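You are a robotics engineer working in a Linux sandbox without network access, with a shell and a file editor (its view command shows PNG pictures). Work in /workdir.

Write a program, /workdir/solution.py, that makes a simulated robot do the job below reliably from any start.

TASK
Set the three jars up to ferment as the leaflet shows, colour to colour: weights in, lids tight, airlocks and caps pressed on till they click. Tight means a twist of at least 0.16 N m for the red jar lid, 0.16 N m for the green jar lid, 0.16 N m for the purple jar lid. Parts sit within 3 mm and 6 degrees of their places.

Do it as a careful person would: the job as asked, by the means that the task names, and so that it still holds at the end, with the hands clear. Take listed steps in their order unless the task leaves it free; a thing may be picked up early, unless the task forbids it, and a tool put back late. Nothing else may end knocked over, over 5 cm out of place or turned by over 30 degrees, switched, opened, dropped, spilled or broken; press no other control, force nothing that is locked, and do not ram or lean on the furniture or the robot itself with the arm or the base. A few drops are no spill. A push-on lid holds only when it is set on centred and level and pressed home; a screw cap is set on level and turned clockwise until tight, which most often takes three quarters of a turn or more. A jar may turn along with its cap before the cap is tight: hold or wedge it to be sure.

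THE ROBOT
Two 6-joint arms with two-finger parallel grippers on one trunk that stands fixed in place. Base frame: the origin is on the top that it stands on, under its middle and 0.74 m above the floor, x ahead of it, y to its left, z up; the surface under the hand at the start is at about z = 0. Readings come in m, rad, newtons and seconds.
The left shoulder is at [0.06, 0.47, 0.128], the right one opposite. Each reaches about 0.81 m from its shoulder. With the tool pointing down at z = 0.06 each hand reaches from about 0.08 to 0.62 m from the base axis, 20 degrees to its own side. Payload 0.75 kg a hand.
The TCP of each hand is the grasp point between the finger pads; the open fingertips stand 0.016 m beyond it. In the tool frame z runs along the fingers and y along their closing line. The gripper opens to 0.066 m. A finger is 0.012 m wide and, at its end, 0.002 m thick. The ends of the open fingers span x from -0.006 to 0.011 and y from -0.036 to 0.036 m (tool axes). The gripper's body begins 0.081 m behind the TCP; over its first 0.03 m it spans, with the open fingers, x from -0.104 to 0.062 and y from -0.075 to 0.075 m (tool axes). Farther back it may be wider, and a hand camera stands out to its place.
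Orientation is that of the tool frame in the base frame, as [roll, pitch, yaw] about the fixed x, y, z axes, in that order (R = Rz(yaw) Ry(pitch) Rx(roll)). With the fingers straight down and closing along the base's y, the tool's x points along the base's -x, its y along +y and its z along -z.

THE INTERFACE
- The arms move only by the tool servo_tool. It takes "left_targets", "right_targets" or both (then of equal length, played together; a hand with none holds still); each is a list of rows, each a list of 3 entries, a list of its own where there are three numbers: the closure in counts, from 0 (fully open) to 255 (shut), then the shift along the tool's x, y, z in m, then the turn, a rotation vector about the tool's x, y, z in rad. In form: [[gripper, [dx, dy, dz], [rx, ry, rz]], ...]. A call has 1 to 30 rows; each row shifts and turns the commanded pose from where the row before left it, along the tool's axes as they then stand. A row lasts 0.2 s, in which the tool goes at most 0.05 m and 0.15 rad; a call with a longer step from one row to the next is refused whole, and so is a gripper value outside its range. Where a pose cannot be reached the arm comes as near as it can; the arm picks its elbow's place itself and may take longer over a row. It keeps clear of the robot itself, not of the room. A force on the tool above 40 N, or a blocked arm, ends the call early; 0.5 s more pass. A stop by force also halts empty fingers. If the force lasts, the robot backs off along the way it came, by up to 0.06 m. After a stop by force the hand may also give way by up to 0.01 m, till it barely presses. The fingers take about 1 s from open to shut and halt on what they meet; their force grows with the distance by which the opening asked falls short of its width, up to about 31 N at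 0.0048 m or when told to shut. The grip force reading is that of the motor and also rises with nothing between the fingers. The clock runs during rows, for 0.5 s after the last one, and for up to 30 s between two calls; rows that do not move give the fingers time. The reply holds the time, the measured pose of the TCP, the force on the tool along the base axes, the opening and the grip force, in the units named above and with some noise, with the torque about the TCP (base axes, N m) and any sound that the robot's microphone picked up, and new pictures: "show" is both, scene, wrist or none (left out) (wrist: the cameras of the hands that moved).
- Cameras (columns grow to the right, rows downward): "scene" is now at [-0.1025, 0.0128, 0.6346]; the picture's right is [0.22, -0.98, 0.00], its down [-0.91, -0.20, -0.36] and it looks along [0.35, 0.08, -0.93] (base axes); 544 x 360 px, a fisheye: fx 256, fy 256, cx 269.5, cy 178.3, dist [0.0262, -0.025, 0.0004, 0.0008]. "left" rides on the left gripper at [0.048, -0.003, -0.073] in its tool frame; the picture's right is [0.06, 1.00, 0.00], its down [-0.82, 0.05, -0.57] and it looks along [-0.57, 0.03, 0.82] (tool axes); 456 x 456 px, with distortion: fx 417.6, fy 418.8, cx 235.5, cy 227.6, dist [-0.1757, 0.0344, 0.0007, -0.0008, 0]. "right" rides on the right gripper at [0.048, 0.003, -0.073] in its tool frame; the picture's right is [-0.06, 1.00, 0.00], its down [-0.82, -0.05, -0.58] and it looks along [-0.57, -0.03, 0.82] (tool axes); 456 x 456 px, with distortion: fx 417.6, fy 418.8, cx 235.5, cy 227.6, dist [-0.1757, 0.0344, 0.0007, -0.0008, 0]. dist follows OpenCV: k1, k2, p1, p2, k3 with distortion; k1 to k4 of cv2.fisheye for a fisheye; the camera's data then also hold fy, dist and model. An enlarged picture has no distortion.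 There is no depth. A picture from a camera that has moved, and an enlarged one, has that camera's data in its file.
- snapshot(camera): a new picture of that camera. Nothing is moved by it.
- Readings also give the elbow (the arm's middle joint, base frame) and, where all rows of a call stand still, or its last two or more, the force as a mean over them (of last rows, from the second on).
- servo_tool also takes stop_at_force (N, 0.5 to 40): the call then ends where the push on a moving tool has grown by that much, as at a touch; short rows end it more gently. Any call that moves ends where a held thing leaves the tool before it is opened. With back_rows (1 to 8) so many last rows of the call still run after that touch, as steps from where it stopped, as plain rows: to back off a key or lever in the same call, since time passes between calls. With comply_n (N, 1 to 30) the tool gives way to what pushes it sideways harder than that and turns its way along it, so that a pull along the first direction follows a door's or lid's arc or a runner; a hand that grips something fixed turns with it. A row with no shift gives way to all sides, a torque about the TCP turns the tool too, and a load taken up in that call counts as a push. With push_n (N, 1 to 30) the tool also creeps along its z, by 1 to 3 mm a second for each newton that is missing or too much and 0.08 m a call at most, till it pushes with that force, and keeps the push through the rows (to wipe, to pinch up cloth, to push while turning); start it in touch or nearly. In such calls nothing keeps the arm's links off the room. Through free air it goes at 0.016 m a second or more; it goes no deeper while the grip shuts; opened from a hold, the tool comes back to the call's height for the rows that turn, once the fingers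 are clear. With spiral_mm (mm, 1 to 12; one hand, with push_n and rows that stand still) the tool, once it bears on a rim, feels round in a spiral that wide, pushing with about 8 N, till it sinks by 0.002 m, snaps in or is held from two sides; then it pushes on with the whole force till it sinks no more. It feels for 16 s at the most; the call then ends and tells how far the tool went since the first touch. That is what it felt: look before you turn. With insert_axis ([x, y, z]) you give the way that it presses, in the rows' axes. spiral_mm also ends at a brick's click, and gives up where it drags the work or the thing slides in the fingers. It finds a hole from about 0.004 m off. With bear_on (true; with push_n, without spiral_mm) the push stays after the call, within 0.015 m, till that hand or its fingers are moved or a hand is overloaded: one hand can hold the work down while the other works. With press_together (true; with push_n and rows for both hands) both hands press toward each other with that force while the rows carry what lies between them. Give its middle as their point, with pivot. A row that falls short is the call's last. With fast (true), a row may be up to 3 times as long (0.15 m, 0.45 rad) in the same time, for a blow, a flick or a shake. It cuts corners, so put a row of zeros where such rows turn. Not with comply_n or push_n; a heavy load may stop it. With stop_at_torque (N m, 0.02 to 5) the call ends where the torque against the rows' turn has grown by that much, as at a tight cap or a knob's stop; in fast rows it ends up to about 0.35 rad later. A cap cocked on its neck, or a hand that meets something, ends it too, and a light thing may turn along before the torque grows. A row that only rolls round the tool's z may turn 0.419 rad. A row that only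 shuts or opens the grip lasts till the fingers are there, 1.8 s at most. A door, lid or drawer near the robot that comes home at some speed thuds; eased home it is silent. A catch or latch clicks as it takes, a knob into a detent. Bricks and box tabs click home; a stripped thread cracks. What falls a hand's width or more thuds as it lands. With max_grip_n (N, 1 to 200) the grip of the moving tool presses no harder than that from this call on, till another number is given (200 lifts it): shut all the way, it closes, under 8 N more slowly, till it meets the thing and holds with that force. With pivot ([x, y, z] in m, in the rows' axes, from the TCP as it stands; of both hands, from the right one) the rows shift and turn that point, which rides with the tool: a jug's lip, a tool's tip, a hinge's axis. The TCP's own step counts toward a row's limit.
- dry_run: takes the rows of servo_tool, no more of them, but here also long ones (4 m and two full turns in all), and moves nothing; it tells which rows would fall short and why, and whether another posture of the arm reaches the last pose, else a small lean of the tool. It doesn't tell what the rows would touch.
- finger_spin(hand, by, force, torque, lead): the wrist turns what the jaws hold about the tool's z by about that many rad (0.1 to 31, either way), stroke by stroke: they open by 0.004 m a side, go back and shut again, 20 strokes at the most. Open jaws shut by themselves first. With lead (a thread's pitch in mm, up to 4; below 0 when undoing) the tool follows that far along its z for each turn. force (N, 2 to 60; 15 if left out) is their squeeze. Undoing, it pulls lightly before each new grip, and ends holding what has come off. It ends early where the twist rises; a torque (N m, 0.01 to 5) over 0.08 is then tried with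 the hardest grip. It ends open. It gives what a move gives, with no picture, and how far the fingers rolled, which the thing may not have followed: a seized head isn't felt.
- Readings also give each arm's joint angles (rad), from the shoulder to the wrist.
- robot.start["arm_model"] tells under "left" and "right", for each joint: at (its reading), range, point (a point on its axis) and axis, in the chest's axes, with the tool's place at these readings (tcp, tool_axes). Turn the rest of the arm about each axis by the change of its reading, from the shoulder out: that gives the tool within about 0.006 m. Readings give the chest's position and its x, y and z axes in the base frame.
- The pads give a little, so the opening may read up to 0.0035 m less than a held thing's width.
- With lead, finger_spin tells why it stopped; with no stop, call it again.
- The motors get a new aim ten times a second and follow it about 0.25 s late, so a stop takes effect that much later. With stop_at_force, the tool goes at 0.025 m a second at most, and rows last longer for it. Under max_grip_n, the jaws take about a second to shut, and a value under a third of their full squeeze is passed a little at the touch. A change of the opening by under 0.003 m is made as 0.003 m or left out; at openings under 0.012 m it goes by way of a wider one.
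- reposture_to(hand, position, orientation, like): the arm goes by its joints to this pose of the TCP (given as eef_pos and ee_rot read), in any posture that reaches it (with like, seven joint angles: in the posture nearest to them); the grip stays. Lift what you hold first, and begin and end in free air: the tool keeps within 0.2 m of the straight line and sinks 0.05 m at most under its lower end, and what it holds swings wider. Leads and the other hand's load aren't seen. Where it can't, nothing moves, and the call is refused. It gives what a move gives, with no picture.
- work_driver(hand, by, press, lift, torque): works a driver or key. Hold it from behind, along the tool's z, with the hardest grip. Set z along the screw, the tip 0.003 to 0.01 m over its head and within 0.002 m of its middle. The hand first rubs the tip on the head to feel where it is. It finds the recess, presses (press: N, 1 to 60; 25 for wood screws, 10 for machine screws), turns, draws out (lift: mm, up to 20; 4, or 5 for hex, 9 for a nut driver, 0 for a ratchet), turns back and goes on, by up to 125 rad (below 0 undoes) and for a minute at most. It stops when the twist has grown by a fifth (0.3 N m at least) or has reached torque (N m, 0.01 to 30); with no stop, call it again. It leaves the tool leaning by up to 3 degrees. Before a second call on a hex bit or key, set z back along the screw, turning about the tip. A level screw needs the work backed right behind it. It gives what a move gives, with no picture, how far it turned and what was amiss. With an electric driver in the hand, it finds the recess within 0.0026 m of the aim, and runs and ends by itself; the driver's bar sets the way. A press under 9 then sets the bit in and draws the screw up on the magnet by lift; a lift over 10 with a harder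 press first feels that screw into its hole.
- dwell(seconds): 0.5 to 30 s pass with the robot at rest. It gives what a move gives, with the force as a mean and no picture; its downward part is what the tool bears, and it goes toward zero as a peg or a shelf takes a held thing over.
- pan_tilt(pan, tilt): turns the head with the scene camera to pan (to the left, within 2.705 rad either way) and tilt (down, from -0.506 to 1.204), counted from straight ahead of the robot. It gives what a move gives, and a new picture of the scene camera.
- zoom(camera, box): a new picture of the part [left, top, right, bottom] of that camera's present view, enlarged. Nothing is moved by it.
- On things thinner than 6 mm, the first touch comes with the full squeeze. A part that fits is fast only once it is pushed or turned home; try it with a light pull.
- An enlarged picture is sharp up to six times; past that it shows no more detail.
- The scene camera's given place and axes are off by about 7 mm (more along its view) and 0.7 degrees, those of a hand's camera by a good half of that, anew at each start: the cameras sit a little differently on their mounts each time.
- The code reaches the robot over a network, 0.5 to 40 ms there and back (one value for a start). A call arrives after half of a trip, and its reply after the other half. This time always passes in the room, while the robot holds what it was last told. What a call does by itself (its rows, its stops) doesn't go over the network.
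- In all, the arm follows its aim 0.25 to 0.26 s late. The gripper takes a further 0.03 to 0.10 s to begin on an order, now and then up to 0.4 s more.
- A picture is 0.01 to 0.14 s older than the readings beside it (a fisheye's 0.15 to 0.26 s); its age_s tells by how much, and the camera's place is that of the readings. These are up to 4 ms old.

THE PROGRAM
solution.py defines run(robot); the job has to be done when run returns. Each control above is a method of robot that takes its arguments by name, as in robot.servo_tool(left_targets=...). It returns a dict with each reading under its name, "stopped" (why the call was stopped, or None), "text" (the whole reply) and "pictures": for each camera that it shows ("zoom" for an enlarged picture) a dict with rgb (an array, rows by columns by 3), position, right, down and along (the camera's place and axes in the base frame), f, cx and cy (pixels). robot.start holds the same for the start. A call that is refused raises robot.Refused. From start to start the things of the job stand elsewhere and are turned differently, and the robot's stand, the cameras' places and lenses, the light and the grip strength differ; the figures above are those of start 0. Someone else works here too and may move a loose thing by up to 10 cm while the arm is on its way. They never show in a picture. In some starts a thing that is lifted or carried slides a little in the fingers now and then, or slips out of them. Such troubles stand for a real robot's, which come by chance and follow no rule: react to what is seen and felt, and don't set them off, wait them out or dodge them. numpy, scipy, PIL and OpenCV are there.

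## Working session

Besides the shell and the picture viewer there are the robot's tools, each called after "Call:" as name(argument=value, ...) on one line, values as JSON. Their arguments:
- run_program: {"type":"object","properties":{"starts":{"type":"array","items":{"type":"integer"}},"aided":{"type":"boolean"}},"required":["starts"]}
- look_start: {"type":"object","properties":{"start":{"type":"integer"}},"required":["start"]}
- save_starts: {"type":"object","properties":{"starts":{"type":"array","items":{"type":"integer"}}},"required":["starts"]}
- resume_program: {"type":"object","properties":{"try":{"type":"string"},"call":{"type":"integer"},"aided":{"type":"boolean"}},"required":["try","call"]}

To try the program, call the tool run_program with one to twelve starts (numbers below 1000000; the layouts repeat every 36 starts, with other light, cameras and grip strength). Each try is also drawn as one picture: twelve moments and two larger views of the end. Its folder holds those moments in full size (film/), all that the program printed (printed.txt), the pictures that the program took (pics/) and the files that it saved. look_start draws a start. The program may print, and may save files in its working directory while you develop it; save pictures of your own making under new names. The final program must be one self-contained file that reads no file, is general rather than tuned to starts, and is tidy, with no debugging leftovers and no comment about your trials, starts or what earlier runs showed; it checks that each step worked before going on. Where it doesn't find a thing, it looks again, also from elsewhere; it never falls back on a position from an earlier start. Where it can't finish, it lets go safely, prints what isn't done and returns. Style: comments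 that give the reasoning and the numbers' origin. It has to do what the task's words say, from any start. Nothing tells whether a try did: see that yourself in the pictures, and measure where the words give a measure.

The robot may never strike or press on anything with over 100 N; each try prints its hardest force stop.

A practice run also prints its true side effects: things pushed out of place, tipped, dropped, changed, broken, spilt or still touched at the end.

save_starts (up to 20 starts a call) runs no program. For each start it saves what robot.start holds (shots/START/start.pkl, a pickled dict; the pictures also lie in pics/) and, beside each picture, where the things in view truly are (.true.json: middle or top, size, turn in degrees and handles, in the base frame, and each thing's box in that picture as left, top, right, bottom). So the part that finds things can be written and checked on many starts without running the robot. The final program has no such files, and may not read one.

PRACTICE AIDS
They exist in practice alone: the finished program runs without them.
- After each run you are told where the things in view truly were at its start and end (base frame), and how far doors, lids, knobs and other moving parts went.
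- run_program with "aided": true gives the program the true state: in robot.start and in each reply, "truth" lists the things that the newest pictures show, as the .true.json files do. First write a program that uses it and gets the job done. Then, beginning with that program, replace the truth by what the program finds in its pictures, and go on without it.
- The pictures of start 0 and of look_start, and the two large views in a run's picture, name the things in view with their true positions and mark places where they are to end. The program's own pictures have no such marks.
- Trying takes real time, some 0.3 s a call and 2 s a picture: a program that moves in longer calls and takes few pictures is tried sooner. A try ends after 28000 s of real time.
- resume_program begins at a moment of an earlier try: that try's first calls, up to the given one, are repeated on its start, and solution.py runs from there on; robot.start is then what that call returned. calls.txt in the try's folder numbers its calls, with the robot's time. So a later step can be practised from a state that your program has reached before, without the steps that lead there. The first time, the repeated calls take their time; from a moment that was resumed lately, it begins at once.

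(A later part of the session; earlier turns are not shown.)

```bash
cd /workdir && cat src/i_hands.py src/j_fit.py
```

```text
# ------------------------------------------------------ picking and placing

# An airlock lies flat, across a cap, or with one end up on something: pitch in
# degrees and height of its middle in mm.
AIRLOCK_LEANS = ((0, 16), (0, 30), (-15, 25), (19, 19))
# Scores that lie between those of a seat with its part and of an empty one.
SEATED = {JAR: 0.3, WEIGHT: 0.55, LID: 0.62, AIRLOCK: 0.33, CAP: 0.42}


def fitness(views, part, pose):
    return np.mean([contrast(view, part, pose, np.zeros((1, 3)), view.hidden)[0] for view in views])


def see_on_table(world, views, part):
    """The part's pose by the hand's camera: near where it should be, or else as
    far off as someone may have moved it. None if it does not show."""
    view, kind = views[-1], part.kind
    hidden = view.hidden.copy()
    for other in world.parts:
        if other is not part and other.pose is not None and other.kind is kind is WEIGHT:
            blank(view, hidden, other)
    spread = resting(kind, 3 * MM)
    if kind is AIRLOCK:
        spread[2:5] = 6 * MM, 6 * DEG, 6 * DEG
    for radius in (0.025, 0.13):
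        starts = [search(view, part, world, hidden, apply(part.pose, kind.spot), radius, lean)[0]
                  for lean in AIRLOCK_LEANS[:4 if kind is AIRLOCK else 1]]
        fits = [refine(views, part, start, spread, world) for start in starts + [part.pose] if start is not None]
        pose, score = highest((pose, min(fitness(views, part, pose), 0.25 + share)) for pose, share in fits)
        if score > 0.55:
            return pose
    return None


def see_on_seat(world, view, part):
    """The pose of a part that should be in its seat. None if it does not show."""
    spread = np.array([2 * MM, 2 * MM, 1.5 * MM, 1.5 * DEG, 1.5 * DEG, 1 * DEG])
    if part.kind is WEIGHT:
        # Glass seen through glass has no colour of its own, only edges.
        steps = np.pad(grid(*[np.arange(-5, 5.1, 0.5) * MM] * 2), ((0, 0), (0, 4)))
        start = frame(steps[support(view, WEIGHT, part.pose, steps, 2).argmax(), :3]) @ part.pose
        pose = refine([view], part, start, spread, reaches=FINE)[0]
        score = support(view, WEIGHT, pose, np.zeros((1, 6)), 1)[0]
    else:
        starts = [shift(x * MM, y * MM) @ part.pose for x, y in ((0, 0), (3, 0), (-3, 0), (0, 3), (0, -3))]
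        pose, share = highest(refine([view], part, start, spread, world) for start in starts)
        score = (share + fitness([view], part, pose)) / 2
    return pose if score > SEATED[part.kind] else None


def grounded(kind, pose):
    """A part that is seen a little above or below the table lies on it: the rest is the arm's error."""
    gap = apply(pose, kind.skin)[:, 2].min()
    return shift(z=-gap) @ pose if gap < 6 * MM else pose


def forget(part):
    """Takes a part off the map. The place that it had on the table is kept in mind."""
    if part.pose is not None and part.middle[2] < 0.06:
        part.home = part.pose
    part.pose = None


def sight(world, views, part):
    """Updates the place of a part, and of what lies close round it, from the hand's
    pictures. Returns its pose as seen, the one by which this arm will meet it."""
    if on_seat(world, part, part.pose):
        seen = see_on_seat(world, views[-1], part)
    else:
        seen = see_on_table(world, views, part)
    if seen is None:
        forget(part)
        raise Lost(f'the {part} is not where it was')
    part.pose = grounded(part.kind, seen)
    for other in [world.block, *world.parts]:
        if (other is not part and other.pose is not None and other.kind is not AIRLOCK and abs(other.pose[2, 3]) < 3 * MM
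                and np.linalg.norm(other.middle - part.middle) < other.kind.extent + 0.07):
            pose, share = refine(views, other, other.pose, resting(other.kind, 2 * MM), world, (6, 4, *COARSE))
            if share > 0.6:
                other.pose = grounded(other.kind, pose)
    return seen


def approach(world, part, hold):
    """Brings the open hand in front of the part, looking until it is lined up. Returns the tool's pose for the grip."""
    arm, back = hold.arm, look_offset(part.kind, hold.in_hand)
    tool = stance(world, part, part.pose, hold, False)
    for _ in range(3):
        # An airlock may lean, and its height shows only from two sides.
        asides = [arm.reach(tool @ back @ shift(0, y, -0.018)) for y in (0.035, -0.035) if part.kind is AIRLOCK]
        asides = [q for q in asides if not np.isnan(q).any() and world.clearance(arm, [q], FULL_OPENING)[0] > 0.008]
        seen = sight(world, [look_from(world, arm, q) for q in asides[:1] + [arm.joints_for(tool @ back)]], part)
        tool = stance(world, part, part.pose, hold, False, arm.q)
        miss = difference(tool @ back, arm.pose())
        if np.linalg.norm(miss[:3]) < 0.02 and np.linalg.norm(miss[3:]) < 22 * DEG:
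            return seen @ inverse(part.pose) @ tool
    raise Trouble(f'the {part} seems to be somewhere else at each look')


def holding(arm):
    return arm.held is not None and abs(arm.opening - arm.hold.width) < 5 * MM


def find_in_hand(view, part, before, doubt):
    """The fingers leave a part free only to slide and to swing in their plane. The less
    the doubt, the more it takes to believe that it has. The view is in the tool's frame."""
    kind, pad = part.kind, shift(3 * MM, 0, 8 * MM)
    sight = unit((apply(before, kind.middle) - view.eye) * [1, 0, 1])
    aside, along = grid(np.arange(-13, 13.1, 0.65), np.arange(-10, 10.1, 2)).T * MM
    steps = np.pad(np.outer(aside, np.cross(EY, sight)) + np.outer(along, sight), ((0, 0), (0, 3)))
    swung = pad @ turn_y(np.arange(-30, 31, 2) * DEG) @ inverse(pad)

    def doubted(slide, swing):
        return 0.018 / doubt * np.log1p(np.hypot(slide / (2 * MM), swing / (4 * DEG)))
    scores = np.array([support(view, kind, swing @ before, steps, 2.5)
                       - doubted(np.hypot(aside, along), abs(rotvec(swing)[1])) for swing in swung])
    starts = [before]
    for _ in range(6):
        i, k = np.unravel_index(scores.argmax(), scores.shape)
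        starts.append(frame(steps[k, :3]) @ swung[i] @ before)
        scores[max(i - 1, 0):i + 2, np.linalg.norm(steps - steps[k], axis=1) < 2.2 * MM] = -1
    spread = np.array([1 * MM, 0.4 * MM, 1.2 * MM, 0.5 * DEG, 1.5 * DEG, 0.7 * DEG])
    fits = [refine([view], part, start, spread, reaches=FINE)[0] for start in starts]
    moves = [np.linalg.norm(difference(pose @ inverse(before) @ pad, pad).reshape(2, 3), axis=1) for pose in fits]
    return highest((pose, support(view, kind, pose, np.zeros((1, 6)), 1)[0] - doubted(*move)) for pose, move in zip(fits, moves))


def check_hold(arm, doubt=1.0):
    """Makes sure that the part is still held, and sees how. Returns the picture."""
    view = arm.view()
    if not holding(arm):
        raise Lost(f'the {arm.held} is not in the fingers')
    outside, view.pose = view.pose, view.mount
    (arm.in_hand, view.score), view.pose = find_in_hand(view, arm.held, arm.in_hand, doubt), outside
    return view


def grasp(world, part, hold):
    """Closes the fingers on the part where it lies. Returns the tool's pose."""
    part.tried.append(hold)
    arm, tool = hold.arm, approach(world, part, hold)
    arm.grip, arm.sounds = counts(hold.opening), ''
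    short = tool @ shift(z=-GRIPS[part.kind].back)
    arm.glide(short)
    arm.settle(short, 1 * MM, 2 * MM)
    arm.glide(tool, 0.006)
    arm.settle(tool, 0.8 * MM, 1 * MM, 2)
    reached = inverse(arm.pose()) @ tool @ hold.in_hand
    if np.linalg.norm((reached - hold.in_hand)[:3, 3]) > 6 * MM:
        raise Trouble(f'a finger met something on the way to the {part}')
    arm.set_grip(0)
    # The fingers centre the part and square it.
    arm.held, arm.hold, arm.in_hand = part, hold, frame(reached[:3, 3] * [1, 0, 1], hold.in_hand[:3, :3])
    forget(part)
    if not holding(arm):
        let_go(arm, None)
        raise Lost(f'the fingers missed the {part}')
    return tool


def pick(world, part, hold):
    arm, tool = hold.arm, grasp(world, part, hold)
    arm.load, part.fast, part.turned = GRIPS[part.kind].mass, False, 0.0
    arm.glide(shift(z=LIFT) @ tool, 0.006)
    check_hold(arm)


def withdraw(arm, distance):
    """Draws back along the fingers, as far as the arm can."""
    start = arm.pose()
    for back in np.array([1, 0.8, 0.6, 0.3]) * distance:
        path = arm.line(start @ shift(z=-back))
        if path is not None:
            return arm.follow(path, 0.008)


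def let_go(arm, pose, opening=None):
    part = arm.held
    arm.set_grip(opening or arm.hold.opening)
    part.pose, arm.held, arm.load = pose, None, 0.0
    withdraw(arm, 1.2 * GRIPS[part.kind].back)


def hover(world, arm, goal, rise):
    """Carries the part to that far over its goal. Returns the part's pose at the goal, turned
    as it is held. If the part has swung on the way, the hand is set anew."""
    part = arm.held
    for _ in range(3):
        before = arm.in_hand
        tool = stance(world, part, goal, arm.hold._replace(in_hand=before), True)
        travel(world, arm, arm.joints_for(shift(z=rise) @ tool), pace=0.018 if part.kind is JAR else 0.025)
        check_hold(arm, 0.7)
        if np.linalg.norm(rotvec(inverse(before) @ arm.in_hand)) < 5 * DEG:
            break
    return tool @ before


def height_over(arm, goal):
    return (arm.pose() @ arm.in_hand)[2, 3] - goal[2, 3]


def hold_at(arm, goal, height):
    arm.settle(shift(z=height) @ goal @ inverse(arm.in_hand))


def lower(arm, goal, height, pace=0.003):
    """Moves the held part to that height over its goal, if nothing is in the way. Returns the height reached."""
    arm.glide(shift(z=height) @ goal @ inverse(arm.in_hand), pace, learn=False)
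    return height_over(arm, goal)


def put_down(world, arm, pose):
    goal = hover(world, arm, pose, 0.018)
    hold_at(arm, goal, 0.010)
    if lower(arm, goal, -2 * MM) > 6 * MM:
        raise Trouble(f'something lies where the {arm.held} was to be put down')
    let_go(arm, goal)


# ------------------------------------------------------------------ fitting

# Heights in mm over a part's seat: where it comes to rest under a light push, and
# where it would land on the rim instead.
RESTS = {JAR: (0, 28), WEIGHT: (0, 26), LID: (5.5, 13), AIRLOCK: (2, 9), CAP: (2, 9.5)}
# Where else to try when it lands on the rim, in mm.
PROBES = [(0, 0)] + [(r * np.cos(a), r * np.sin(a)) for r, n in ((1.8, 4), (3.4, 6)) for a in np.arange(n) * 2 * np.pi / n + r]


def line_up(world, arm, goal, height):
    """Holds the part over its goal. High up and with the hand leaning, the arm's
    error grows to millimetres, so there the goal is taken from the lid as the
    same picture shows it."""
    part = arm.held
    lid = world.part(LID, part.colour)
    seen, spread = lid.pose, np.array([4 * MM, 4 * MM, 1.5 * MM, 0.2 * DEG, 0.2 * DEG, 0.01 * DEG])
    for _ in range(3):
        hold_at(arm, goal, height)
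        view = check_hold(arm, 0.5)
        if part.kind in (AIRLOCK, CAP):
            blank(view, view.hidden, Thing(part.kind, pose=arm.pose() @ arm.in_hand))
            starts = [shift(x * MM, y * MM) @ seen for x, y in ((0, 0), (4, 0), (-4, 0), (0, 4), (0, -4))]
            pose, share = highest(refine([view], lid, start, spread, world) for start in starts)
            if share > 0.4:
                goal, seen = frame(pose[:3, 3] - seen[:3, 3]) @ goal, frame(pose[:3, 3], seen[:3, :3])
        miss = difference(shift(z=height) @ goal, arm.pose() @ arm.in_hand)
        if np.hypot(*miss[:2]) < 3 * MM and np.linalg.norm(miss[3:]) < 3 * DEG:
            break
    return goal


def enter(world, arm):
    """Brings the held part into the mouth of its seat. Returns the pose that it is to have there."""
    part = arm.held
    rest, rim = np.array(RESTS[part.kind]) * MM
    aim = line_up(world, arm, hover(world, arm, seat(world, part), GRIPS[part.kind].rise), rim + 6 * MM)
    for x, y in PROBES:
        goal = shift(x * MM, y * MM) @ aim
        hold_at(arm, goal, rim + 4 * MM)
        # In steps, so that the push stays light if it lands on the rim.
        for height in np.linspace(rim, rest - 3 * MM, int((rim - rest) / (8 * MM)) + 2)[1:]:
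            if part.kind is WEIGHT and height < 0:
                hold_at(arm, goal, 7 * MM)
            reached = lower(arm, goal, height)
            if not holding(arm):
                raise Lost(f'the {part} slipped out over its place')
            if reached > height + 4.5 * MM:
                break
        if reached < rest + min((rim - rest) * 0.6, 8 * MM):
            return goal
        lower(arm, goal, rim + 4 * MM)
        check_hold(arm, 0.5)
    raise Trouble(f'the {part} does not go into its place')


def press_on(arm, goal):
    """Presses harder and harder until the click. The robot stops itself at a reading of 40 N."""
    try:
        for force in range(3, 37, 3):
            height = height_over(arm, goal)
            if 'snap' in arm.sounds or height < -8 * MM or not holding(arm):
                break
            arm.bear_down(shift(z=height) @ goal @ inverse(arm.in_hand), goal[:3, 3], force)
        arm.ease()
    except Stopped:
        arm.anchor()
    if 'snap' not in arm.sounds:
        raise Trouble(f'the {arm.held} did not click')


# A lid goes down its thread by this much a radian, and by this much in all.
THREAD_LEAD, THREAD_DEPTH = 3.8 * MM / (2 * np.pi), 6.5 * MM
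# The reading at which a lid is tight: the 0.16 N m asked for, and as much again for the wrist's friction.
TIGHT = 0.32


def heading(arm, axis):
    """How far the held lid is turned about its axis."""
    turned = inverse(axis) @ arm.pose() @ arm.in_hand
    return np.arctan2(turned[1, 0], turned[0, 0])


def stroke(arm, axis, way):
    """Joint angles for turning the hand about its lid's axis (way 1: clockwise, down the thread)
    as far as the arm easily goes. The axis' origin is that of the lid when it is home."""
    angles = way * np.arange(0, 360, 6) * DEG
    tools = axis @ turn_z(heading(arm, axis) - angles) @ inverse(arm.in_hand)
    tools[:, 2, 3] += np.clip(THREAD_DEPTH - THREAD_LEAD * (arm.held.turned + np.maximum(angles, 0)), 0, THREAD_DEPTH)
    path = arm.reach(tools, SLACK)
    easy = (np.abs(np.diff(path, axis=0)).max(1) < 0.3) & (np.abs(path[1:, 5]) < JOINT_HIGH[5] - 0.1)
    return path[1:1 + np.argmin(np.r_[easy, False])]


def twist(arm, axis, path):
    """Turns the held lid, bearing lightly on it. Returns whether it came to a stop."""
    lid, before = arm.held, heading(arm, axis)
    way = np.sign(path[-1, 5] - arm.q[5])
    try:
        arm.follow(path, 0.01, 0.06, bias=np.r_[0.7 * arm.downward(arm.q, np.zeros(3))[1][:5], way], stop_at_torque=0.2)
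        return False
    except Stopped:
        arm.anchor()
        return True
    finally:
        lid.turned += way * ((0.1 + way * (before - heading(arm, axis))) % (2 * np.pi) - 0.1)


def proves_tight(arm, axis):
    """Leans on the lid in small steps. One that is not tight just follows."""
    tool = inverse(axis) @ arm.pose(arm.command)
    for angle in np.arange(1, 13) * 0.014:
        q = arm.joints_for(axis @ turn_z(-angle) @ tool, 2 * SLACK)
        arm.send([q, q, q])
        if arm.reply[arm.side + '_wrist_torque'][2] > TIGHT:
            arm.ease()
            return True
    return False


def grip_anew(arm, axis):
    """Opens the fingers, turns them back round the lid and closes them again."""
    path = stroke(arm, axis, -1)
    if len(path) < 6:
        raise Trouble(f'the hand has no room to turn the {arm.held}')
    arm.set_grip(FULL_OPENING)
    arm.follow(path, bias=np.zeros(6))
    arm.settle(arm.pose(path[-1]), 1 * MM, 1 * MM)
    arm.set_grip(0)


def screw_on(arm, goal):
    """Turns the lid stroke by stroke, with a new grip in between, until it is tight."""
    lid = arm.held
    # The hand errs on the low side, where the lid's skirt gives it room.
    axis = goal @ shift(z=height_over(arm, goal) - max(THREAD_DEPTH - THREAD_LEAD * lid.turned, 0) - 1.5 * MM)
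    for _ in range(16):
        path = stroke(arm, axis, 1)
        if len(path) < 3:
            grip_anew(arm, axis)
        elif twist(arm, axis, path) and holding(arm) and proves_tight(arm, axis):
            if lid.turned > np.pi:
                return
            # It binds too soon, so it sits askew: turned back, it drops level.
            back = stroke(arm, axis, -1)[:int(lid.turned / (6 * DEG)) + 8]
            if len(back):
                twist(arm, axis, back)
            lid.turned = 0.0
        if not holding(arm):
            raise Lost(f'the fingers slipped off the {lid}')
        if lid.turned > 7 * np.pi:
            lid.turned = 0.0
            break
    raise Trouble(f'the {lid} does not catch its thread')


def is_home(world, view, part):
    """A single view tells the height less well than the place."""
    seen = see_on_seat(world, view, part)
    if seen is None:
        return False
    miss = apply(seen, part.kind.middle) - part.middle
    return np.hypot(*miss[:2]) < 6 * MM and abs(miss[2]) < 8 * MM and angle_between(seen[:3, 2], EZ) < 6 * DEG


def confirm(world, arm, part, tool):
    """Looks at a part that the hand has just left in its seat; in doubt, from two more sides."""
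    path = arm.line(tool @ look_offset(part.kind, arm.in_hand))
    if path is not None and world.clearance(arm, path, FULL_OPENING, skip=[part]).min() > 3 * MM:
        arm.grip = 0
        arm.follow(path, 0.01)
    if is_home(world, arm.view(), part):
        return
    joints, sights = viewpoints(world, arm, [part.middle], (25 if part.kind is WEIGHT else 50) * DEG, stack(world, part))
    if not any(is_home(world, look_from(world, arm, q), part) for q in joints[unlike(sights, 2)]):
        forget(part)
        raise Lost(f'the {part} does not show in its place')


def put_on(world, arm, goal):
    """Makes fast the held part, which has entered its seat, and leaves it there."""
    part = arm.held
    if part.kind is LID:
        screw_on(arm, goal)
    elif part.kind in (AIRLOCK, CAP):
        press_on(arm, goal)
    else:
        arm.ease()
    tool = arm.pose()
    # In a jar's neck there is little room to open the fingers.
    let_go(arm, seat(world, part), 19 * MM if part.kind is WEIGHT else None)
    part.fast = True
    confirm(world, arm, part, tool)
    part.done = True


def free_hand(world, arm, attempt):
    """After a trouble. A lid that is on its thread stays there; anything else that is
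    still held goes to a free place on the table, at each attempt to another."""
    part = arm.held
    if not arm.anchored:
        arm.anchor()
    if part is None:
        if arm.pose()[2, 3] < OVER_JARS + 0.08:
            withdraw(arm, 0.04)
    elif part.turned:
        let_go(arm, seat(world, part) @ shift(z=max(THREAD_DEPTH - THREAD_LEAD * part.turned, 0)))
    elif arm.opening < 4 * MM or attempt == 4:
        let_go(arm, None)
    else:
        arm.hold = hold = arm.hold._replace(in_hand=arm.in_hand, width=arm.opening)
        places = itertools.islice(free_places(world, part, part.home[:3, 3], [[hold]]), 3 * attempt, 3 * attempt + 8)
        put_down(world, arm, min((pose for poses in places for pose in poses),
                                 key=lambda pose: round(min(cheapest(passing(world, part, pose, [hold], True)) - hold.cost, 99))))
```

```bash
cd /workdir && cat src/k_job.py src/e_world.py tmp/dev.py
```

```text
# ----------------------------------------------------------------- the job

class Job:
    def __init__(self, robot):
        self.robot, self.world, self.head = robot, World(), None
        self.arms = [Arm(robot, side) for side in SHOULDER]

    def use(self, arm=None):
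        """Only one arm is ever over the table."""
        for other in self.arms:
            if other is not arm:
                park(self.world, other)

    def loose(self):
        return [part for part in self.world.parts if not part.done]

    def is_due(self, part):
        return all(self.world.part(kind, part.colour).done for kind in KINDS[:KINDS.index(part.kind)])

    def look_over(self, view=None):
        """Finds the loose parts anew with the head, since someone may have moved them."""
        world = self.world
        self.use()
        about = [part for part in self.loose() if not on_seat(world, part, part.pose)]
        weights = [part for part in about if part.kind is WEIGHT]
        before = [part.pose for part in weights if part.pose is not None]
        found = survey(view or self.head.map(), world, [world.block, *about])
        # The weights are alike: each jar gets the one that lies most to its side.
        poses = [part.pose for part in weights if part in found]
        poses += [old for old in before if all(np.linalg.norm((old - new)[:3, 3]) > 0.03 for new in poses)]
        poses = sorted(poses[:len(weights)], key=lambda pose: pose[1, 3])
        for part, pose in itertools.zip_longest(weights[::-1], poses):
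            part.pose = pose

    def look_at(self, point, slant, count, skip=()):
        """Pictures of a point by the nearer hand that can take them, the last from straight above."""
        for arm in sorted(self.arms, key=lambda arm: np.linalg.norm(SHOULDER[arm.side] - point)):
            joints, sights = viewpoints(self.world, arm, [point], slant, skip)
            if len(joints):
                self.use(arm)
                return [look_from(self.world, arm, q) for q in joints[[*unlike(sights, count - 1), sights[:, 2].argmin()]]]
        return []

    def inspect(self, part):
        """The head tells places to a few millimetres; in a tight spot that is not enough to plan with."""
        views = self.look_at(part.middle, 30 * DEG, 2, [part])
        if views:
            sight(self.world, views, part)

    def scan(self, part, count):
        """Seeks a part with the hands' cameras, first where the head cannot see and near its last place."""
        world = self.world
        spots = grid(*[np.arange(low + 0.02, high, 0.025) for low, high in world.table.T], [0.01])
        spots = spots[world.distance(spots) > 0.008]
        chance = 0.03 + ~in_sight(world, self.head.wide.eye, spots) * (spots[:, 0] > 0.15)
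        if part.home is not None:
            chance += np.exp(-np.linalg.norm(spots - part.home[:3, 3], axis=1) / 0.1)
        near = np.linalg.norm(spots[:, None] - spots, axis=2) < 0.07
        for _ in range(count):
            if part.pose is None and chance.any():
                target = ((near @ chance) * (chance > 0)).argmax()
                chance[near[target]] = 0
                for view in self.look_at(spots[target], 40 * DEG, 1):
                    chance[view.shows(view.project(spots)) & in_sight(world, view.eye, spots)] *= 0.05
                    survey(view, world, [part])

    def seek(self, part):
        """A part that is missing may have fallen into its place, or lie where the head does not see it."""
        world = self.world
        if part.home is not None:
            part.pose, there = seat(world, part), False
            try:
                there = any(is_home(world, view, part) for view in self.look_at(part.middle, 30 * DEG, 2, stack(world, part)))
            finally:
                part.pose = part.pose if there else None
        self.scan(part, 30)
        if part.pose is None and part.fast:
            part.pose = seat(world, part)
        if part.pose is None:
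            raise Lost(f'the {part} is nowhere to be seen')

    def prepare(self):
        world = self.world
        self.use()
        self.head = Head(self.robot)
        view = self.head.map()
        self.head.find_rack(view, world)
        find_table(view, world)
        world.leaflet.pose, _ = find_leaflet(view)
        self.look_over(view)
        for arm in self.arms:
            self.use(arm)
            calibrate(world, arm)

    def get_to_know(self, part):
        if part.pose is None:
            self.scan(part, 5)
        if part.pose is not None and part.kind is AIRLOCK and gap_round(self.world, part) < 0.025:
            self.inspect(part)

    def move(self, part, hold, pose):
        self.use(hold.arm)
        pick(self.world, part, hold)
        put_down(self.world, hold.arm, pose)
        part.tried, part.detours = [], part.detours + 1

    def make_room(self, part):
        """A part that the filled rack would bar the way to is moved while it can still be taken."""
        world = self.world
        if part.pose is not None and not self.is_due(part):
            now, then = (cheapest(passing(w, part, part.pose, all_holds(self.arms, part, False), False))
                         for w in (world, later(world, part)))
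            if then > now + 0.7:
                _, hold, pose = plan(world, self.arms, part)
                if pose is not None:
                    self.move(part, hold, pose)

    def clear_round(self, part):
        """Moves away the nearest loose part that can be moved."""
        world = self.world
        others = [other for other in self.loose() if other is not part and other.pose is not None]
        for other in sorted(others, key=lambda other: np.linalg.norm(other.middle - part.middle)):
            if np.linalg.norm(other.middle - part.middle) < 0.14 and not on_seat(world, other, other.pose):
                _, hold, pose = plan(world, self.arms, other, must_move=True)
                if hold:
                    return self.move(other, hold, pose)

    def bring_near(self, part):
        """Returns a hold by which the part can be fitted in one go, if need be after moving it."""
        remedies = [self.inspect, self.clear_round]
        for _ in range(5):
            _, hold, pose = plan(self.world, self.arms, part)
            if hold and pose is None:
                return hold
            if hold:
                self.move(part, hold, pose)
            elif remedies:
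                remedies.pop(0)(part)
        raise Trouble(f'there is no way to take the {part}')

    def fit(self, part):
        world = self.world
        if part.pose is None:
            self.seek(part)
        if not on_seat(world, part, part.pose):
            hold = self.bring_near(part)
            self.use(hold.arm)
            pick(world, part, hold)
            put_on(world, hold.arm, enter(world, hold.arm))
        elif part.fast or part.kind in (JAR, WEIGHT):
            part.done = True
        else:
            # It was left loose on its seat, and is taken up there.
            ways = passing(world, part, part.pose, all_holds(self.arms, part, True), False)
            if not ways:
                raise Trouble(f'there is no way to take the {part}')
            arm, goal = ways[0].arm, seat(world, part)
            self.use(arm)
            grasp(world, part, ways[0])
            put_on(world, arm, goal @ turn_z(heading(arm, goal)))

    def recover(self):
        for arm in self.arms:
            for attempt in range(5):
                try:
                    free_hand(self.world, arm, attempt)
                    break
                except Trouble as trouble:
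                    print(trouble)

    def persist(self, part, step, attempts=1):
        for attempt in range(attempts):
            try:
                if attempt or step == self.fit:
                    self.look_over()
                return step(part)
            except Trouble as trouble:
                print(f'{part}: {trouble}')
                self.recover()

    def turn_order(self, kind):
        """The jars come from the left and the lids from the right, and the far place goes first, so
        that nothing has to pass over a finished one. The middle airlock needs room at its sides."""
        order = {LID: (0, 1, 2), AIRLOCK: (1, 0, 2), CAP: (0, 1, 2)}.get(kind, (2, 1, 0))
        return [self.world.part(kind, COLOURS[i]) for i in order]

    def work(self):
        self.prepare()
        for part in self.loose():
            self.persist(part, self.get_to_know)
        for kind in KINDS:
            for part in self.loose():
                self.persist(part, self.make_room, 3)
            for part in filter(self.is_due, self.turn_order(kind)):
                self.persist(part, self.fit, 7)
                if part.kind is JAR and part.pose is None:
                    raise Trouble(f'the {part} is missing, and the arms might knock it over')


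def run(robot):
    job = Job(robot)
    try:
        job.work()
    except Trouble as trouble:
        print(trouble)
        job.recover()
    try:
        job.use()
    except Trouble as trouble:
        print(trouble)
    print('Not done: ' + ', '.join(map(str, job.loose())) if job.loose() else 'All three jars are set up.')


# --------------------------------------------------------------- the things
# Sizes in mm. A part's frame is the one in which it ends: z up, origin under its middle.

COLOURS = ('red', 'green', 'purple')
RACK_BODY = Box((-43.7, -150, 0), (43.7, 150, 38))
POCKET_Y = {'red': 0.105, 'green': 0.0, 'purple': -0.105}
LEAFLET_LEAN = 28 * DEG


class Kind:
    """solids: what must not be bumped into. look: the piece that shows in its
    colour. spot: a point that is sure to show in that colour."""

    def __init__(self, name, solids, look=None, spot=(0, 0, 0)):
        self.name, self.solids, self.look, self.spot = name, solids, look or solids[0], np.array(spot) * MM
        self.skin = np.vstack([solid.skin() for solid in solids])
        self.middle = (self.skin.min(0) + self.skin.max(0)) / 2
        self.extent = np.linalg.norm(self.skin - self.middle, axis=1).max()

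    def edges(self, eye):
        rows = self.look.edges(eye)
        if self is AIRLOCK:
            # The cone hides the bell, and has no colour itself when seen through the body.
            body = AIRLOCK_BODY.edges(eye)
            behind = np.vstack([AIRLOCK_BELL.edges(eye), faint(body[body[:, 9] > 0]), AIRLOCK_RINGS,
                                FILL_LINE[FILL_LINE[:, 6:9] @ eye > 0]])
            rows = np.vstack([rows[~AIRLOCK_BODY.hides(rows[:, :3], eye)],
                              behind[~self.look.hides(behind[:, :3] + 0.5 * MM * EZ, eye)]])
        if self is JAR:
            rows = np.vstack([rows, faint(JAR_BODY.edges(eye)), JAR_RIM])
        return rows


RACK = Kind('rack', [RACK_BODY, Box((-13, -176, 0), (13, 176, 7))], spot=(-37, 0, 38))
BLOCK = Kind('block', [Box((-29, -97, 0), (29, 97, 22))], spot=(0, 35, 22))
LEAFLET = Kind('leaflet', [Box((-3, -212, 0), (90, 212, 300))])
# Of a jar, the vegetables show in colour; the glass has only faint edges.
JAR_BODY = Box((-28, -28, 0), (28, 28, 85.5), 6.4)
JAR_RIM = ring(22.4, 109.7)
JAR = Kind('jar', [JAR_BODY, Lathe((24, 85), (24, 110))], Box((-25.2, -25.2, 5), (25.2, 25.2, 83), 5.2), (0, 0, 35))
WEIGHT = Kind('weight', [Lathe((17, 0), (19, 2), (19, 8), (17, 10), (7, 10), (7, 22), (5.6, 24))], spot=(0, 0, 14))
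LID = Kind('lid', [Lathe((27.6, 0), (27.4, 15), (10, 15), (10, 20))], spot=(-20, 0, 15))
# An airlock shows its stem, collar, neck and cone, and a bell inside its clear body.
AIRLOCK_STEM = Lathe((2, 0), (4, 2.5), (4, 9), (8.6, 9), (8.6, 14), (6.1, 14), (6.1, 26.3), (13.8, 33.4))
AIRLOCK_BODY = Lathe((13.8, 33.6), (15.8, 35.5), (15.8, 58), (15.8, 79.4), (14.5, 80.7))
AIRLOCK_BELL = Lathe((9.1, 39.2), (9.1, 65.4), (6.7, 67.9))
AIRLOCK_RINGS, FILL_LINE = np.vstack([ring(13.8, 33.4)[::2], ring(14.5, 80.7)[::2]]), ring(15.9, 53.25 + np.arange(40) % 2)
AIRLOCK = Kind('airlock', [AIRLOCK_STEM, AIRLOCK_BODY], spot=(0, 0, 17))
CAP = Kind('cap', [Lathe((18.9, 0), (18.9, 10.5), (15.9, 14))], spot=(0, 0, 14))
# In the leaflet's order.
KINDS = (JAR, WEIGHT, LID, AIRLOCK, CAP)
# The robot's own standing parts: the head's leaning pole and the arms' feet.
POLE = Kind('pole', [Lathe((45, 0), (45, 30), (35, 30), (35, 700))])
FOOT = Kind('foot', [Lathe((105, 0), (105, 60), (70, 80), (70, 170))])


class Thing:
    def __init__(self, kind, colour=None, pose=None):
        self.kind, self.colour, self.pose = kind, colour, pose
        # fast: felt or heard to be home. done: also seen there.
        self.fast, self.done, self.score = False, False, 1.0
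        # Where it was last seen on the table, the holds that have been tried there,
        # how often it was moved aside and, for a lid, how far it is screwed on.
        self.home, self.tried, self.detours, self.turned = None, [], 0, 0.0
        self.channel = {JAR: {'green': 'pickles', 'purple': 'beets'}.get(colour, colour), WEIGHT: 'glass'}.get(kind, colour)

    def __str__(self):
        return f'weight for the {self.colour} jar' if self.kind is WEIGHT else f'{self.colour} {self.kind.name}'

    @property
    def middle(self):
        return apply(self.pose, self.kind.middle)


def finger_points():
    """Points on a finger in the tool's axes, y counted from the pad. It widens from its tip."""
    z = np.r_[np.arange(16, -25, -5), -34, -45, -56, -68]
    back, front = np.interp(-z, [-16, 35, 70], [-4, -21, -26]), np.interp(-z, [-16, 20, 70], [10, 17, 22])
    inner, outer = np.interp(-z, [0, 35], [0, 4]), np.interp(-z, [-16, 20, 80], [2.5, 18.5, 42])
    return np.vstack([np.c_[x, y, z] for x in (back, (back + front) / 2, front) for y in (inner, outer)]) * MM


FINGER = finger_points()
# The gripper's body: the fingers' rail, the camera, the bracket opposite to it, the motor.
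HAND_BODY = np.vstack([box.skin(0.02) for box in (
    Box((-28, -75, -112), (28, 75, -81)), Box((28, -20, -105), (63, 20, -62)),
    Box((-104, -23, -135), (-28, 23, -81)), Box((-35, -40, -175), (35, 40, -112)))])


def fingers(tools, opening):
    """Points on both fingers for each of the tool's poses."""
    finger = FINGER + np.reshape(opening, (-1, 1, 1)) / 2 * EY
    return apply(tools, np.concatenate([finger, finger * [1, -1, 1]], 1))


class World:
    def __init__(self):
        self.rack, self.block, self.leaflet = Thing(RACK, 'rack'), Thing(BLOCK, 'wood'), Thing(LEAFLET)
        self.table = np.array([(-0.03, -0.66), (0.7, 0.66)])
        self.parts = [Thing(kind, colour) for kind in KINDS for colour in COLOURS]
        self.fixed = [self.rack, self.block, self.leaflet, Thing(POLE, pose=turn_y(-9 * DEG)),
                      *(Thing(FOOT, pose=shift(*s[:2])) for s in SHOULDER.values())]

    def part(self, kind, colour):
        return next(p for p in self.parts if p.kind is kind and p.colour == colour)

    def distance(self, points, skip=(), limit=0.09):
        """From each point to the nearest thing (the table aside), up to the limit."""
        result = np.full(points.shape[:-1], limit)
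        for thing in self.fixed + self.parts:
            if thing.pose is not None and thing not in skip:
                offset = points - thing.middle
                near = np.einsum('...i,...i', offset, offset) < (thing.kind.extent + limit) ** 2
                local = apply(inverse(thing.pose), points[near])
                result[near] = np.min([result[near], *(solid.distance(local) for solid in thing.kind.solids)], 0)
        return result

    def clearance(self, arm, joints, opening, carried=None, skip=(), table=0.0):
        """The least room (up to 0.045 m) round the arm, its hand and the points that it
        carries, for each set of joint angles. Fingers and load count the table as
        lying that much lower, since they have to work right on it."""
        joints = np.array(joints)
        tools, pivots = arm.pose(joints), chain(arm.side, joints)[1] + arm.error[10:13]
        forearm = np.linspace(pivots[:, 2], pivots[:, 3] + 0.02 * tools[:, :3, 2], 10, axis=1)
        clouds = [(fingers(tools, opening), 0, table), (apply(tools, HAND_BODY), 3 * MM, 0), (forearm, 0.042, 0)]
        if carried is not None:
            clouds.append((apply(tools, carried), 0, table))
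        return np.min([np.minimum(self.distance(points, skip, 0.045 + radius), points[..., 2] + lower).min(1) - radius
                       for points, radius, lower in clouds], 0)


import pickle,time,os,traceback,builtins,resource
np.set_printoptions(precision=1,suppress=True,linewidth=200)
LOG=open('log.txt','a'); SPY=[None]
def log(*a):
    r=SPY[0]; builtins.print(f'[{r.n} {r.clock:.0f}]' if r else '',*a,file=LOG,flush=True)
TROUBLES=[]; TRACE=[]
def print(*a): log('PRINT',*a); TROUBLES.append(' '.join(map(str,a)))
def extra(r): return [l for l in r['text'].splitlines() if not l.startswith(('left','right','chest','head','clock','picture','stops so far','truth'))]
def true_frame():
    rack=JOB[0] and JOB[0].world.rack.pose
    if rack is None: return np.eye(4)
    x,y=rack[:2,3]; return rack@inverse(shift(0.3 if x<0.32 else 0.35,round(y/0.05)*0.05))
def tstr(p): return ('W' if p.kind is WEIGHT else p.kind.name)+'-'+p.colour[0]
class Spy:
    """counts calls, keeps the newest truth"""
    def __init__(s,robot,n=0):
        s.r=robot; s.n=n; s.start=robot.start; s.Refused=robot.Refused; s.truth={}; s.clock=0; s.now=[]; s.pics=0; s.keep(robot.start); SPY[0]=s
    def keep(s,r):
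        s.last=r; s.clock=r.get('clock') or s.clock
        if r.get('pictures'):
            s.pics+=1; s.now=[t|{'true':t['centre'],'centre':list(apply(true_frame(),t['centre']))} for t in r.get('truth') or []]
            for t in s.now:
                o=s.truth.get(t['name']); s.truth[t['name']]=t
    def __getattr__(s,k):
        if k.startswith('__'): raise AttributeError(k)
        def f(**a):
            s.n+=1
            try: r=getattr(s.r,k)(**a)
            except s.Refused as e: log('REFUSED',k,e); raise
            s.keep(r)
            e=extra(r)
            for sd in SHOULDER:
                if sd+'_targets' in a: TRACE.append((s.n,sd,r[sd+'_joint angles'],r[sd+'_contact_force'],r['stopped']))
            if e and k in('servo_tool','reposture_to','dwell'): log('    reply:',[x[:150] for x in e])
            return r
        return f
NAMES={(JAR,'red'):'jar of peppers',(JAR,'green'):'jar of pickles',(JAR,'purple'):'jar of beets'}
def tname(p): return NAMES.get((p.kind,p.colour)) or {WEIGHT:'glass weight',LID:p.colour+' jar lid',AIRLOCK:p.colour+' airlock',CAP:p.colour+' airlock cap'}[p.kind]
def true_of(p,near=None,now=None):
    c=[t for t in (SPY[0].now if now is None else now) if t['name']==tname(p)]
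    if not c: return None
    return min(c,key=lambda t:0 if near is None else np.linalg.norm(np.array(t['centre'])-near))
def versus(p,pose,now=None):
    if pose is None: return 'no pose'
    m=apply(pose,p.kind.middle); t=true_of(p,m,now)
    if t is None: return f'at {m/MM} (no truth)'
    return f"at {m/MM} true-est {(np.array(t['centre'])-m)/MM} tilt est {angle_between(pose[:3,2],EZ)/DEG:.0f} true {t['tilt']}"
_vi=View.__init__
def _vinit(self,picture,balance=True):
    _vi(self,picture,balance)
    if balance and np.asarray(picture['rgb']).dtype==np.uint8: self.raw=np.asarray(picture['rgb'])
    self.truth=SPY[0].now if SPY[0] else []
View.__init__=_vinit
def pack(v):
    d=v.__dict__|{'channels':{},'hidden':cv2.imencode('.png',(v.hidden>0.01).astype(np.uint8))[1]}
    if 'raw' in d: d['raw']=cv2.imencode('.png',d['raw'])[1]; d['rgb']=None
    else: d['rgb']=cv2.imencode('.png',np.clip(v.rgb*160,0,255).astype(np.uint8))[1]
    return d
def world_state(w): return dict(things=[{k:([] if k=='tried' else v) for k,v in t.__dict__.items() if k!='kind'} for t in w.fixed+w.parts],rest={k:v for k,v in w.__dict__.items() if isinstance(v,(np.ndarray,float,int))})
def flat(h): return h and (h.arm.side,*h[1:])
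def arm_state(a,w): return {k:(w.parts.index(v) if k=='held' and v else flat(v) if k=='hold' else v) for k,v in a.__dict__.items() if k not in('robot','reply','world')}
JOB=[None]
def save_state(job,tag):
    w=job.world
    st=dict(n=job.robot.n,world=world_state(w),head=(job.head.correction,job.head.wide.__dict__|{'rgb':None,'raw':None,'hidden':None,'channels':{}}),arms=[arm_state(a,w) for a in job.arms])
    pickle.dump(st,open(f'state_{job.robot.n}.pkl','wb')); log(f'======== {tag}  (state {job.robot.n}) cpu {time.process_time():.0f}')
def load_state(robot,fn):
    st=pickle.load(open(fn,'rb')); job=Job(Spy(robot,st['n'])); w=job.world
    for t,d in zip(w.fixed+w.parts,st['world']['things']): t.__dict__.update(d)
    w.__dict__.update(st['world']['rest']); job.head=Head.__new__(Head); job.head.robot=job.robot; job.head.correction=st['head'][0]
    v=View.__new__(View); v.__dict__.update(st['head'][1]); job.head.wide=v
    for a,d in zip(job.arms,st['arms']):
        q=a.q; a.__dict__.update(d); a.held=None if d['held'] is None else w.parts[d['held']]; a.hold=d['hold'] and Hold(a,*d['hold'][1:]); log('resume',fn,a.side,np.abs(q-a.q).max().round(4)); a.q=q
    return job
SHOTS=[]
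def shot(tag,view,sets=(),**more):
    im=np.clip(view.rgb*200,0,255).astype(np.uint8)[...,::-1].copy()
    for kind,pose,col in sets:
        if pose is not None:
            for p in view.project(placed(kind.edges(apply(inverse(pose),view.eye)),pose)[:,:3]):
                if np.all(np.abs(p)<5000): cv2.circle(im,tuple(np.round(p*4).astype(int)),3,col,-1,cv2.LINE_AA,2)
    n=len(SHOTS); cv2.putText(im,f'{n} {tag}',(3,14),0,0.5,(255,0,0)); cv2.imwrite('s%03d.jpg'%n,im,[1,92])
    job=JOB[0]
    pickle.dump(dict(tag=tag,view=pack(view),sets=[(k.name,p) for k,p,_ in sets],world=job and world_state(job.world),arms=job and [arm_state(a,job.world) for a in job.arms],**more),open('s%03d.pkl'%n,'wb')); SHOTS.append(tag)
    return f's{n}'
RED,GREEN=(0,0,255),(0,255,0)
def state(a,tag,goal=None):
    r=a.reply; s=a.side; d=None if goal is None or a.held is None else difference(a.pose()@a.in_hand,goal)
    log('  ',tag,'' if d is None else 'off %s %s'%(d[:3]/MM,d[3:]/DEG),'F',np.array(r[s+'_contact_force']).round(),'Tz %.2f'%r[s+'_wrist_torque'][2],'w %.1f'%(r[s+'_width']/MM))
def wrap(name,owner=None):
    def deco(f):
        g=getattr(owner,name) if owner else globals()[name]
        h=lambda *a,**k: f(g,*a,**k)
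        if owner: setattr(owner,name,h)
        else: globals()[name]=h
        return h
    return deco
@wrap('__init__',Job)
def _(g,self,robot): JOB[0]=self; g(self,robot)
@wrap('view',Arm)
def _(g,self): self.__dict__.pop('seen',None); v=g(self); LASTV[0]=v; return v
LASTV=[None]
@wrap('check_hold')
def _(g,arm,*a,**k):
    before,part=arm.in_hand,arm.held
    try: r=g(arm,*a,**k)
    except Trouble: log('  hold LOST',part,'w=%.1f'%(arm.opening/MM),versus(part,arm.pose()@before),shot(f'LOST hold {part}',LASTV[0],[(part.kind,arm.pose()@before,RED)])); raise
    d=difference(arm.in_hand@shift(*part.kind.middle),before@shift(*part.kind.middle)); v=LASTV[0]
    log('  hold',part,'w=%.1f'%(arm.opening/MM),'sc %.2f'%v.score,'chg',d[:3]/MM,d[3:]/DEG,versus(part,arm.pose()@arm.in_hand),shot(f'hold {part}',v,[(part.kind,arm.pose()@before,GREEN),(part.kind,arm.pose()@arm.in_hand,RED)],before=before,side=arm.side))
    return r
@wrap('sight')
def _(g,world,views,part,*a,**k):
    for v in views[:-1]: shot(f'aside {part}',v)
    old=part.pose; near=[(o,o.pose) for o in [world.block]+world.parts if o is not part]
    try: pose=g(world,views,part,*a,**k)
    except Trouble: log('  sight LOST',part,versus(part,old),shot(f'LOST {part}',views[-1],[(part.kind,old,RED)],part=world.parts.index(part),nviews=len(views),old=old)); raise
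    near=[(o,p) for o,p in near if o.pose is not p]
    log('  sight',part,'chg',(apply(pose,part.kind.middle)-apply(old,part.kind.middle))/MM,versus(part,pose),*[f'{o.kind.name}:{np.linalg.norm((o.pose-p)[:3,3])/MM:.0f}' for o,p in near],shot(f'sight {part}',views[-1],[(part.kind,pose,RED)]+[(o.kind,o.pose,GREEN) for o,p in near],part=world.parts.index(part),nviews=len(views),old=old)); return pose
@wrap('fit_arm')
def _(g,arm,views,rack):
    r=g(arm,views,rack); pickle.dump([pack(v) for v in views],open(f'cal_{arm.side}.pkl','wb')); log('calibrated',arm.side,np.round(r*10),'err',arm.error[:10]/DEG,arm.error[10:]/MM,'mount',arm.mount[:3]/MM); return r
@wrap('survey')
def _(g,view,world,things,*a,**k):
    t0=time.process_time(); before=world_state(world); found=g(view,world,things,*a,**k); bad=[]
    if hasattr(view,'q'):
        p=things[0]; log('  scan',p,found.get(p),versus(p,p.pose),'in view:',true_of(p,None) is not None,shot('scan',view,[(p.kind,p.pose,RED)],part=world.parts.index(p))); return found
    for t in TRUTH[0]: t['centre']=list(apply(true_frame(),t['true']))
    for p in things:
        if p.kind is BLOCK: continue
        t=true_of(p,None if p.pose is None else p.middle,TRUTH[0])
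        if p not in found or (t and np.linalg.norm(t['centre']-p.middle)>0.012): bad.append(f"{p} ({found.get(p,0):.2f}) {versus(p,p.pose,TRUTH[0])} true {t and np.array(t['centre'])/MM}")
    s=shot('map',view,[(p.kind,p.pose,RED) for p in things if p in found],things=[(world.fixed+world.parts).index(p) for p in things],truth=TRUTH[0],before=before) if bad or len(SHOTS)==0 else ''
    log('  survey %.1fs'%(time.process_time()-t0),len(found),'of',len(things),s,''.join('\n        BAD '+b for b in bad)); return found
TRUTH=[[]]; FIRST={}
@wrap('zoom',Head)
def _(g,self,*a):
    r=g(self,*a); TRUTH[0]=TRUTH[0]+[t for t in SPY[0].now if not any(t['name']==o['name'] and np.linalg.norm(np.subtract(t['centre'],o['centre']))<0.003 for o in TRUTH[0])]; return r
@wrap('map',Head)
def _(g,self,*a):
    old=TRUTH[0]; TRUTH[0]=[]; v=g(self,*a)
    for t in TRUTH[0]:
        c=[o for o in old if o['name']==t['name']]
        if c and min(np.linalg.norm(np.subtract(t['centre'],o['centre'])) for o in c)>0.0025: log('    changed:',t['name'],np.array(t['centre'])/MM,'tilt',t['tilt'],'' if len(c)>1 else f"from {np.array(c[0]['centre'])/MM}")
    return v
@wrap('persist',Job)
def _(g,self,part,step,*a):
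    if step.__name__=='fit': save_state(self,f'{step.__name__} {part}')
    return g(self,part,step,*a)
@wrap('is_home')
def _(g,world,view,part):
    r=g(world,view,part); pose=LASTSEEN[0]; d=np.zeros(6) if pose is None else difference(pose@shift(*part.kind.middle),part.pose@shift(*part.kind.middle))
    log('  confirm',part,r,d[:3]/MM,d[3:5]/DEG,versus(part,part.pose),'turned %.0f'%(part.turned/DEG),shot(f'confirm {part}',view,[(part.kind,pose,RED)],part=world.parts.index(part))); return r
LASTSEEN=[None]
@wrap('see_on_seat')
def _(g,*a): LASTSEEN[0]=g(*a); return LASTSEEN[0]
def hs(h):
    T=inverse(h.in_hand); return '%s tilt %d open %d h %d cost %.1f'%(h.arm.side,round(np.arctan2(T[0,2],-T[2,2])/DEG),round(h.opening/MM),round(apply(T,(0.003,0,0.008))[2]/MM),h.cost)
@wrap('grasp')
def _(g,world,part,hold):
    log('  pick',part,hs(hold),'cpu %.0f'%time.process_time()); return g(world,part,hold)
@wrap('move',Job)
def _(g,self,part,hold,pose): log('  detour',part,'to',apply(pose,part.kind.middle)/MM); return g(self,part,hold,pose)
@wrap('lower')
def _(g,arm,goal,height,*a,**k):
    try: return g(arm,goal,height,*a,**k)
    finally: state(arm,'lower to %.1f'%(height/MM),goal)
@wrap('bear_down',Arm)
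def _(g,self,tool,point,force):
    try: return g(self,tool,point,force)
    finally: state(self,f'bear {force}',frame(point,(tool@self.in_hand)[:3,:3]) if self.held else None)
@wrap('line_up')
def _(g,world,arm,goal,*a,**k):
    r=g(world,arm,goal,*a,**k); log('  lined up',(r[:3,3]-goal[:3,3])/MM); return r
@wrap('proves_tight')
def _(g,arm,axis):
    r=g(arm,axis); state(arm,f'proof {r} turned {arm.held.turned/DEG:.0f}',axis); return r
@wrap('twist')
def _(g,arm,axis,path):
    state(arm,f'twist {6*len(path)}',axis); r=g(arm,axis,path); state(arm,f'  -> {r} turned {arm.held.turned/DEG:.0f} q2 {arm.q[2]:.2f}',axis); return r
@wrap('let_go')
def _(g,arm,pose,*a,**k):
    part=arm.held; state(arm,f'let go {part}',pose); return g(arm,pose,*a,**k)
def verdict(job):
    job.head.map(); T=TRUTH[0]; out=[]
    jars={c:true_of(job.world.part(JAR,c),None,T) for c in COLOURS}
    for p in job.world.parts:
        j=jars[p.colour]; base=np.array(j['centre']) if j and p.kind is not JAR else apply(job.world.rack.pose,(0,POCKET_Y[p.colour],0.065))
        t=true_of(p,base,T) or SPY[0].truth.get(tname(p))
        if t is None: continue
        d=(np.array(t['centre'])-base)/MM-[0,0,{JAR:0,WEIGHT:41,LID:53,AIRLOCK:95,CAP:133}[p.kind]]
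        log('  END',p,d,t['tilt'])
        if np.hypot(*d[:2])>2.5+(p.kind is JAR)*2 or abs(d[2])>2.1 or t['tilt']>4: out.append(f"{p.colour[0]}{p.kind.name[0].upper()}{d.round().astype(int)}")
    return ' '.join(out)
def experiment(robot):
    if robot.start.get('clock'):
        job=load_state(robot,open('/workdir/tmp/resume.txt').read().strip()); job.prepare=lambda: None; job.get_to_know=lambda p: None
        return resumed(job)
    _run(Spy(robot))
def resumed(job):
    f=job.is_due; job.turn_order=(lambda t: lambda k:[p for p in t(k) if not p.done])(job.turn_order); job.work(); job.use()
_run=run
def run(robot):
    try:
        experiment(robot)
        v=verdict(JOB[0]) if SPY[0].truth else ''
    except Exception as e:
        v='CRASH '+repr(e)+' < '.join(f'{f.name}:{f.lineno}' for f in traceback.extract_tb(e.__traceback__)[::-1][:6]); log(traceback.format_exc())
    pickle.dump(TRACE,open('trace.pkl','wb'))
    s=f'calls {SPY[0].n} pics {SPY[0].pics} cpu {time.process_time():.0f} MB {resource.getrusage(0).ru_maxrss//1024} troubles {len(TROUBLES)-1} | {(TROUBLES or [""])[-1][:150]} | {v}'
    log('SUMMARY',s); builtins.print(s)
```

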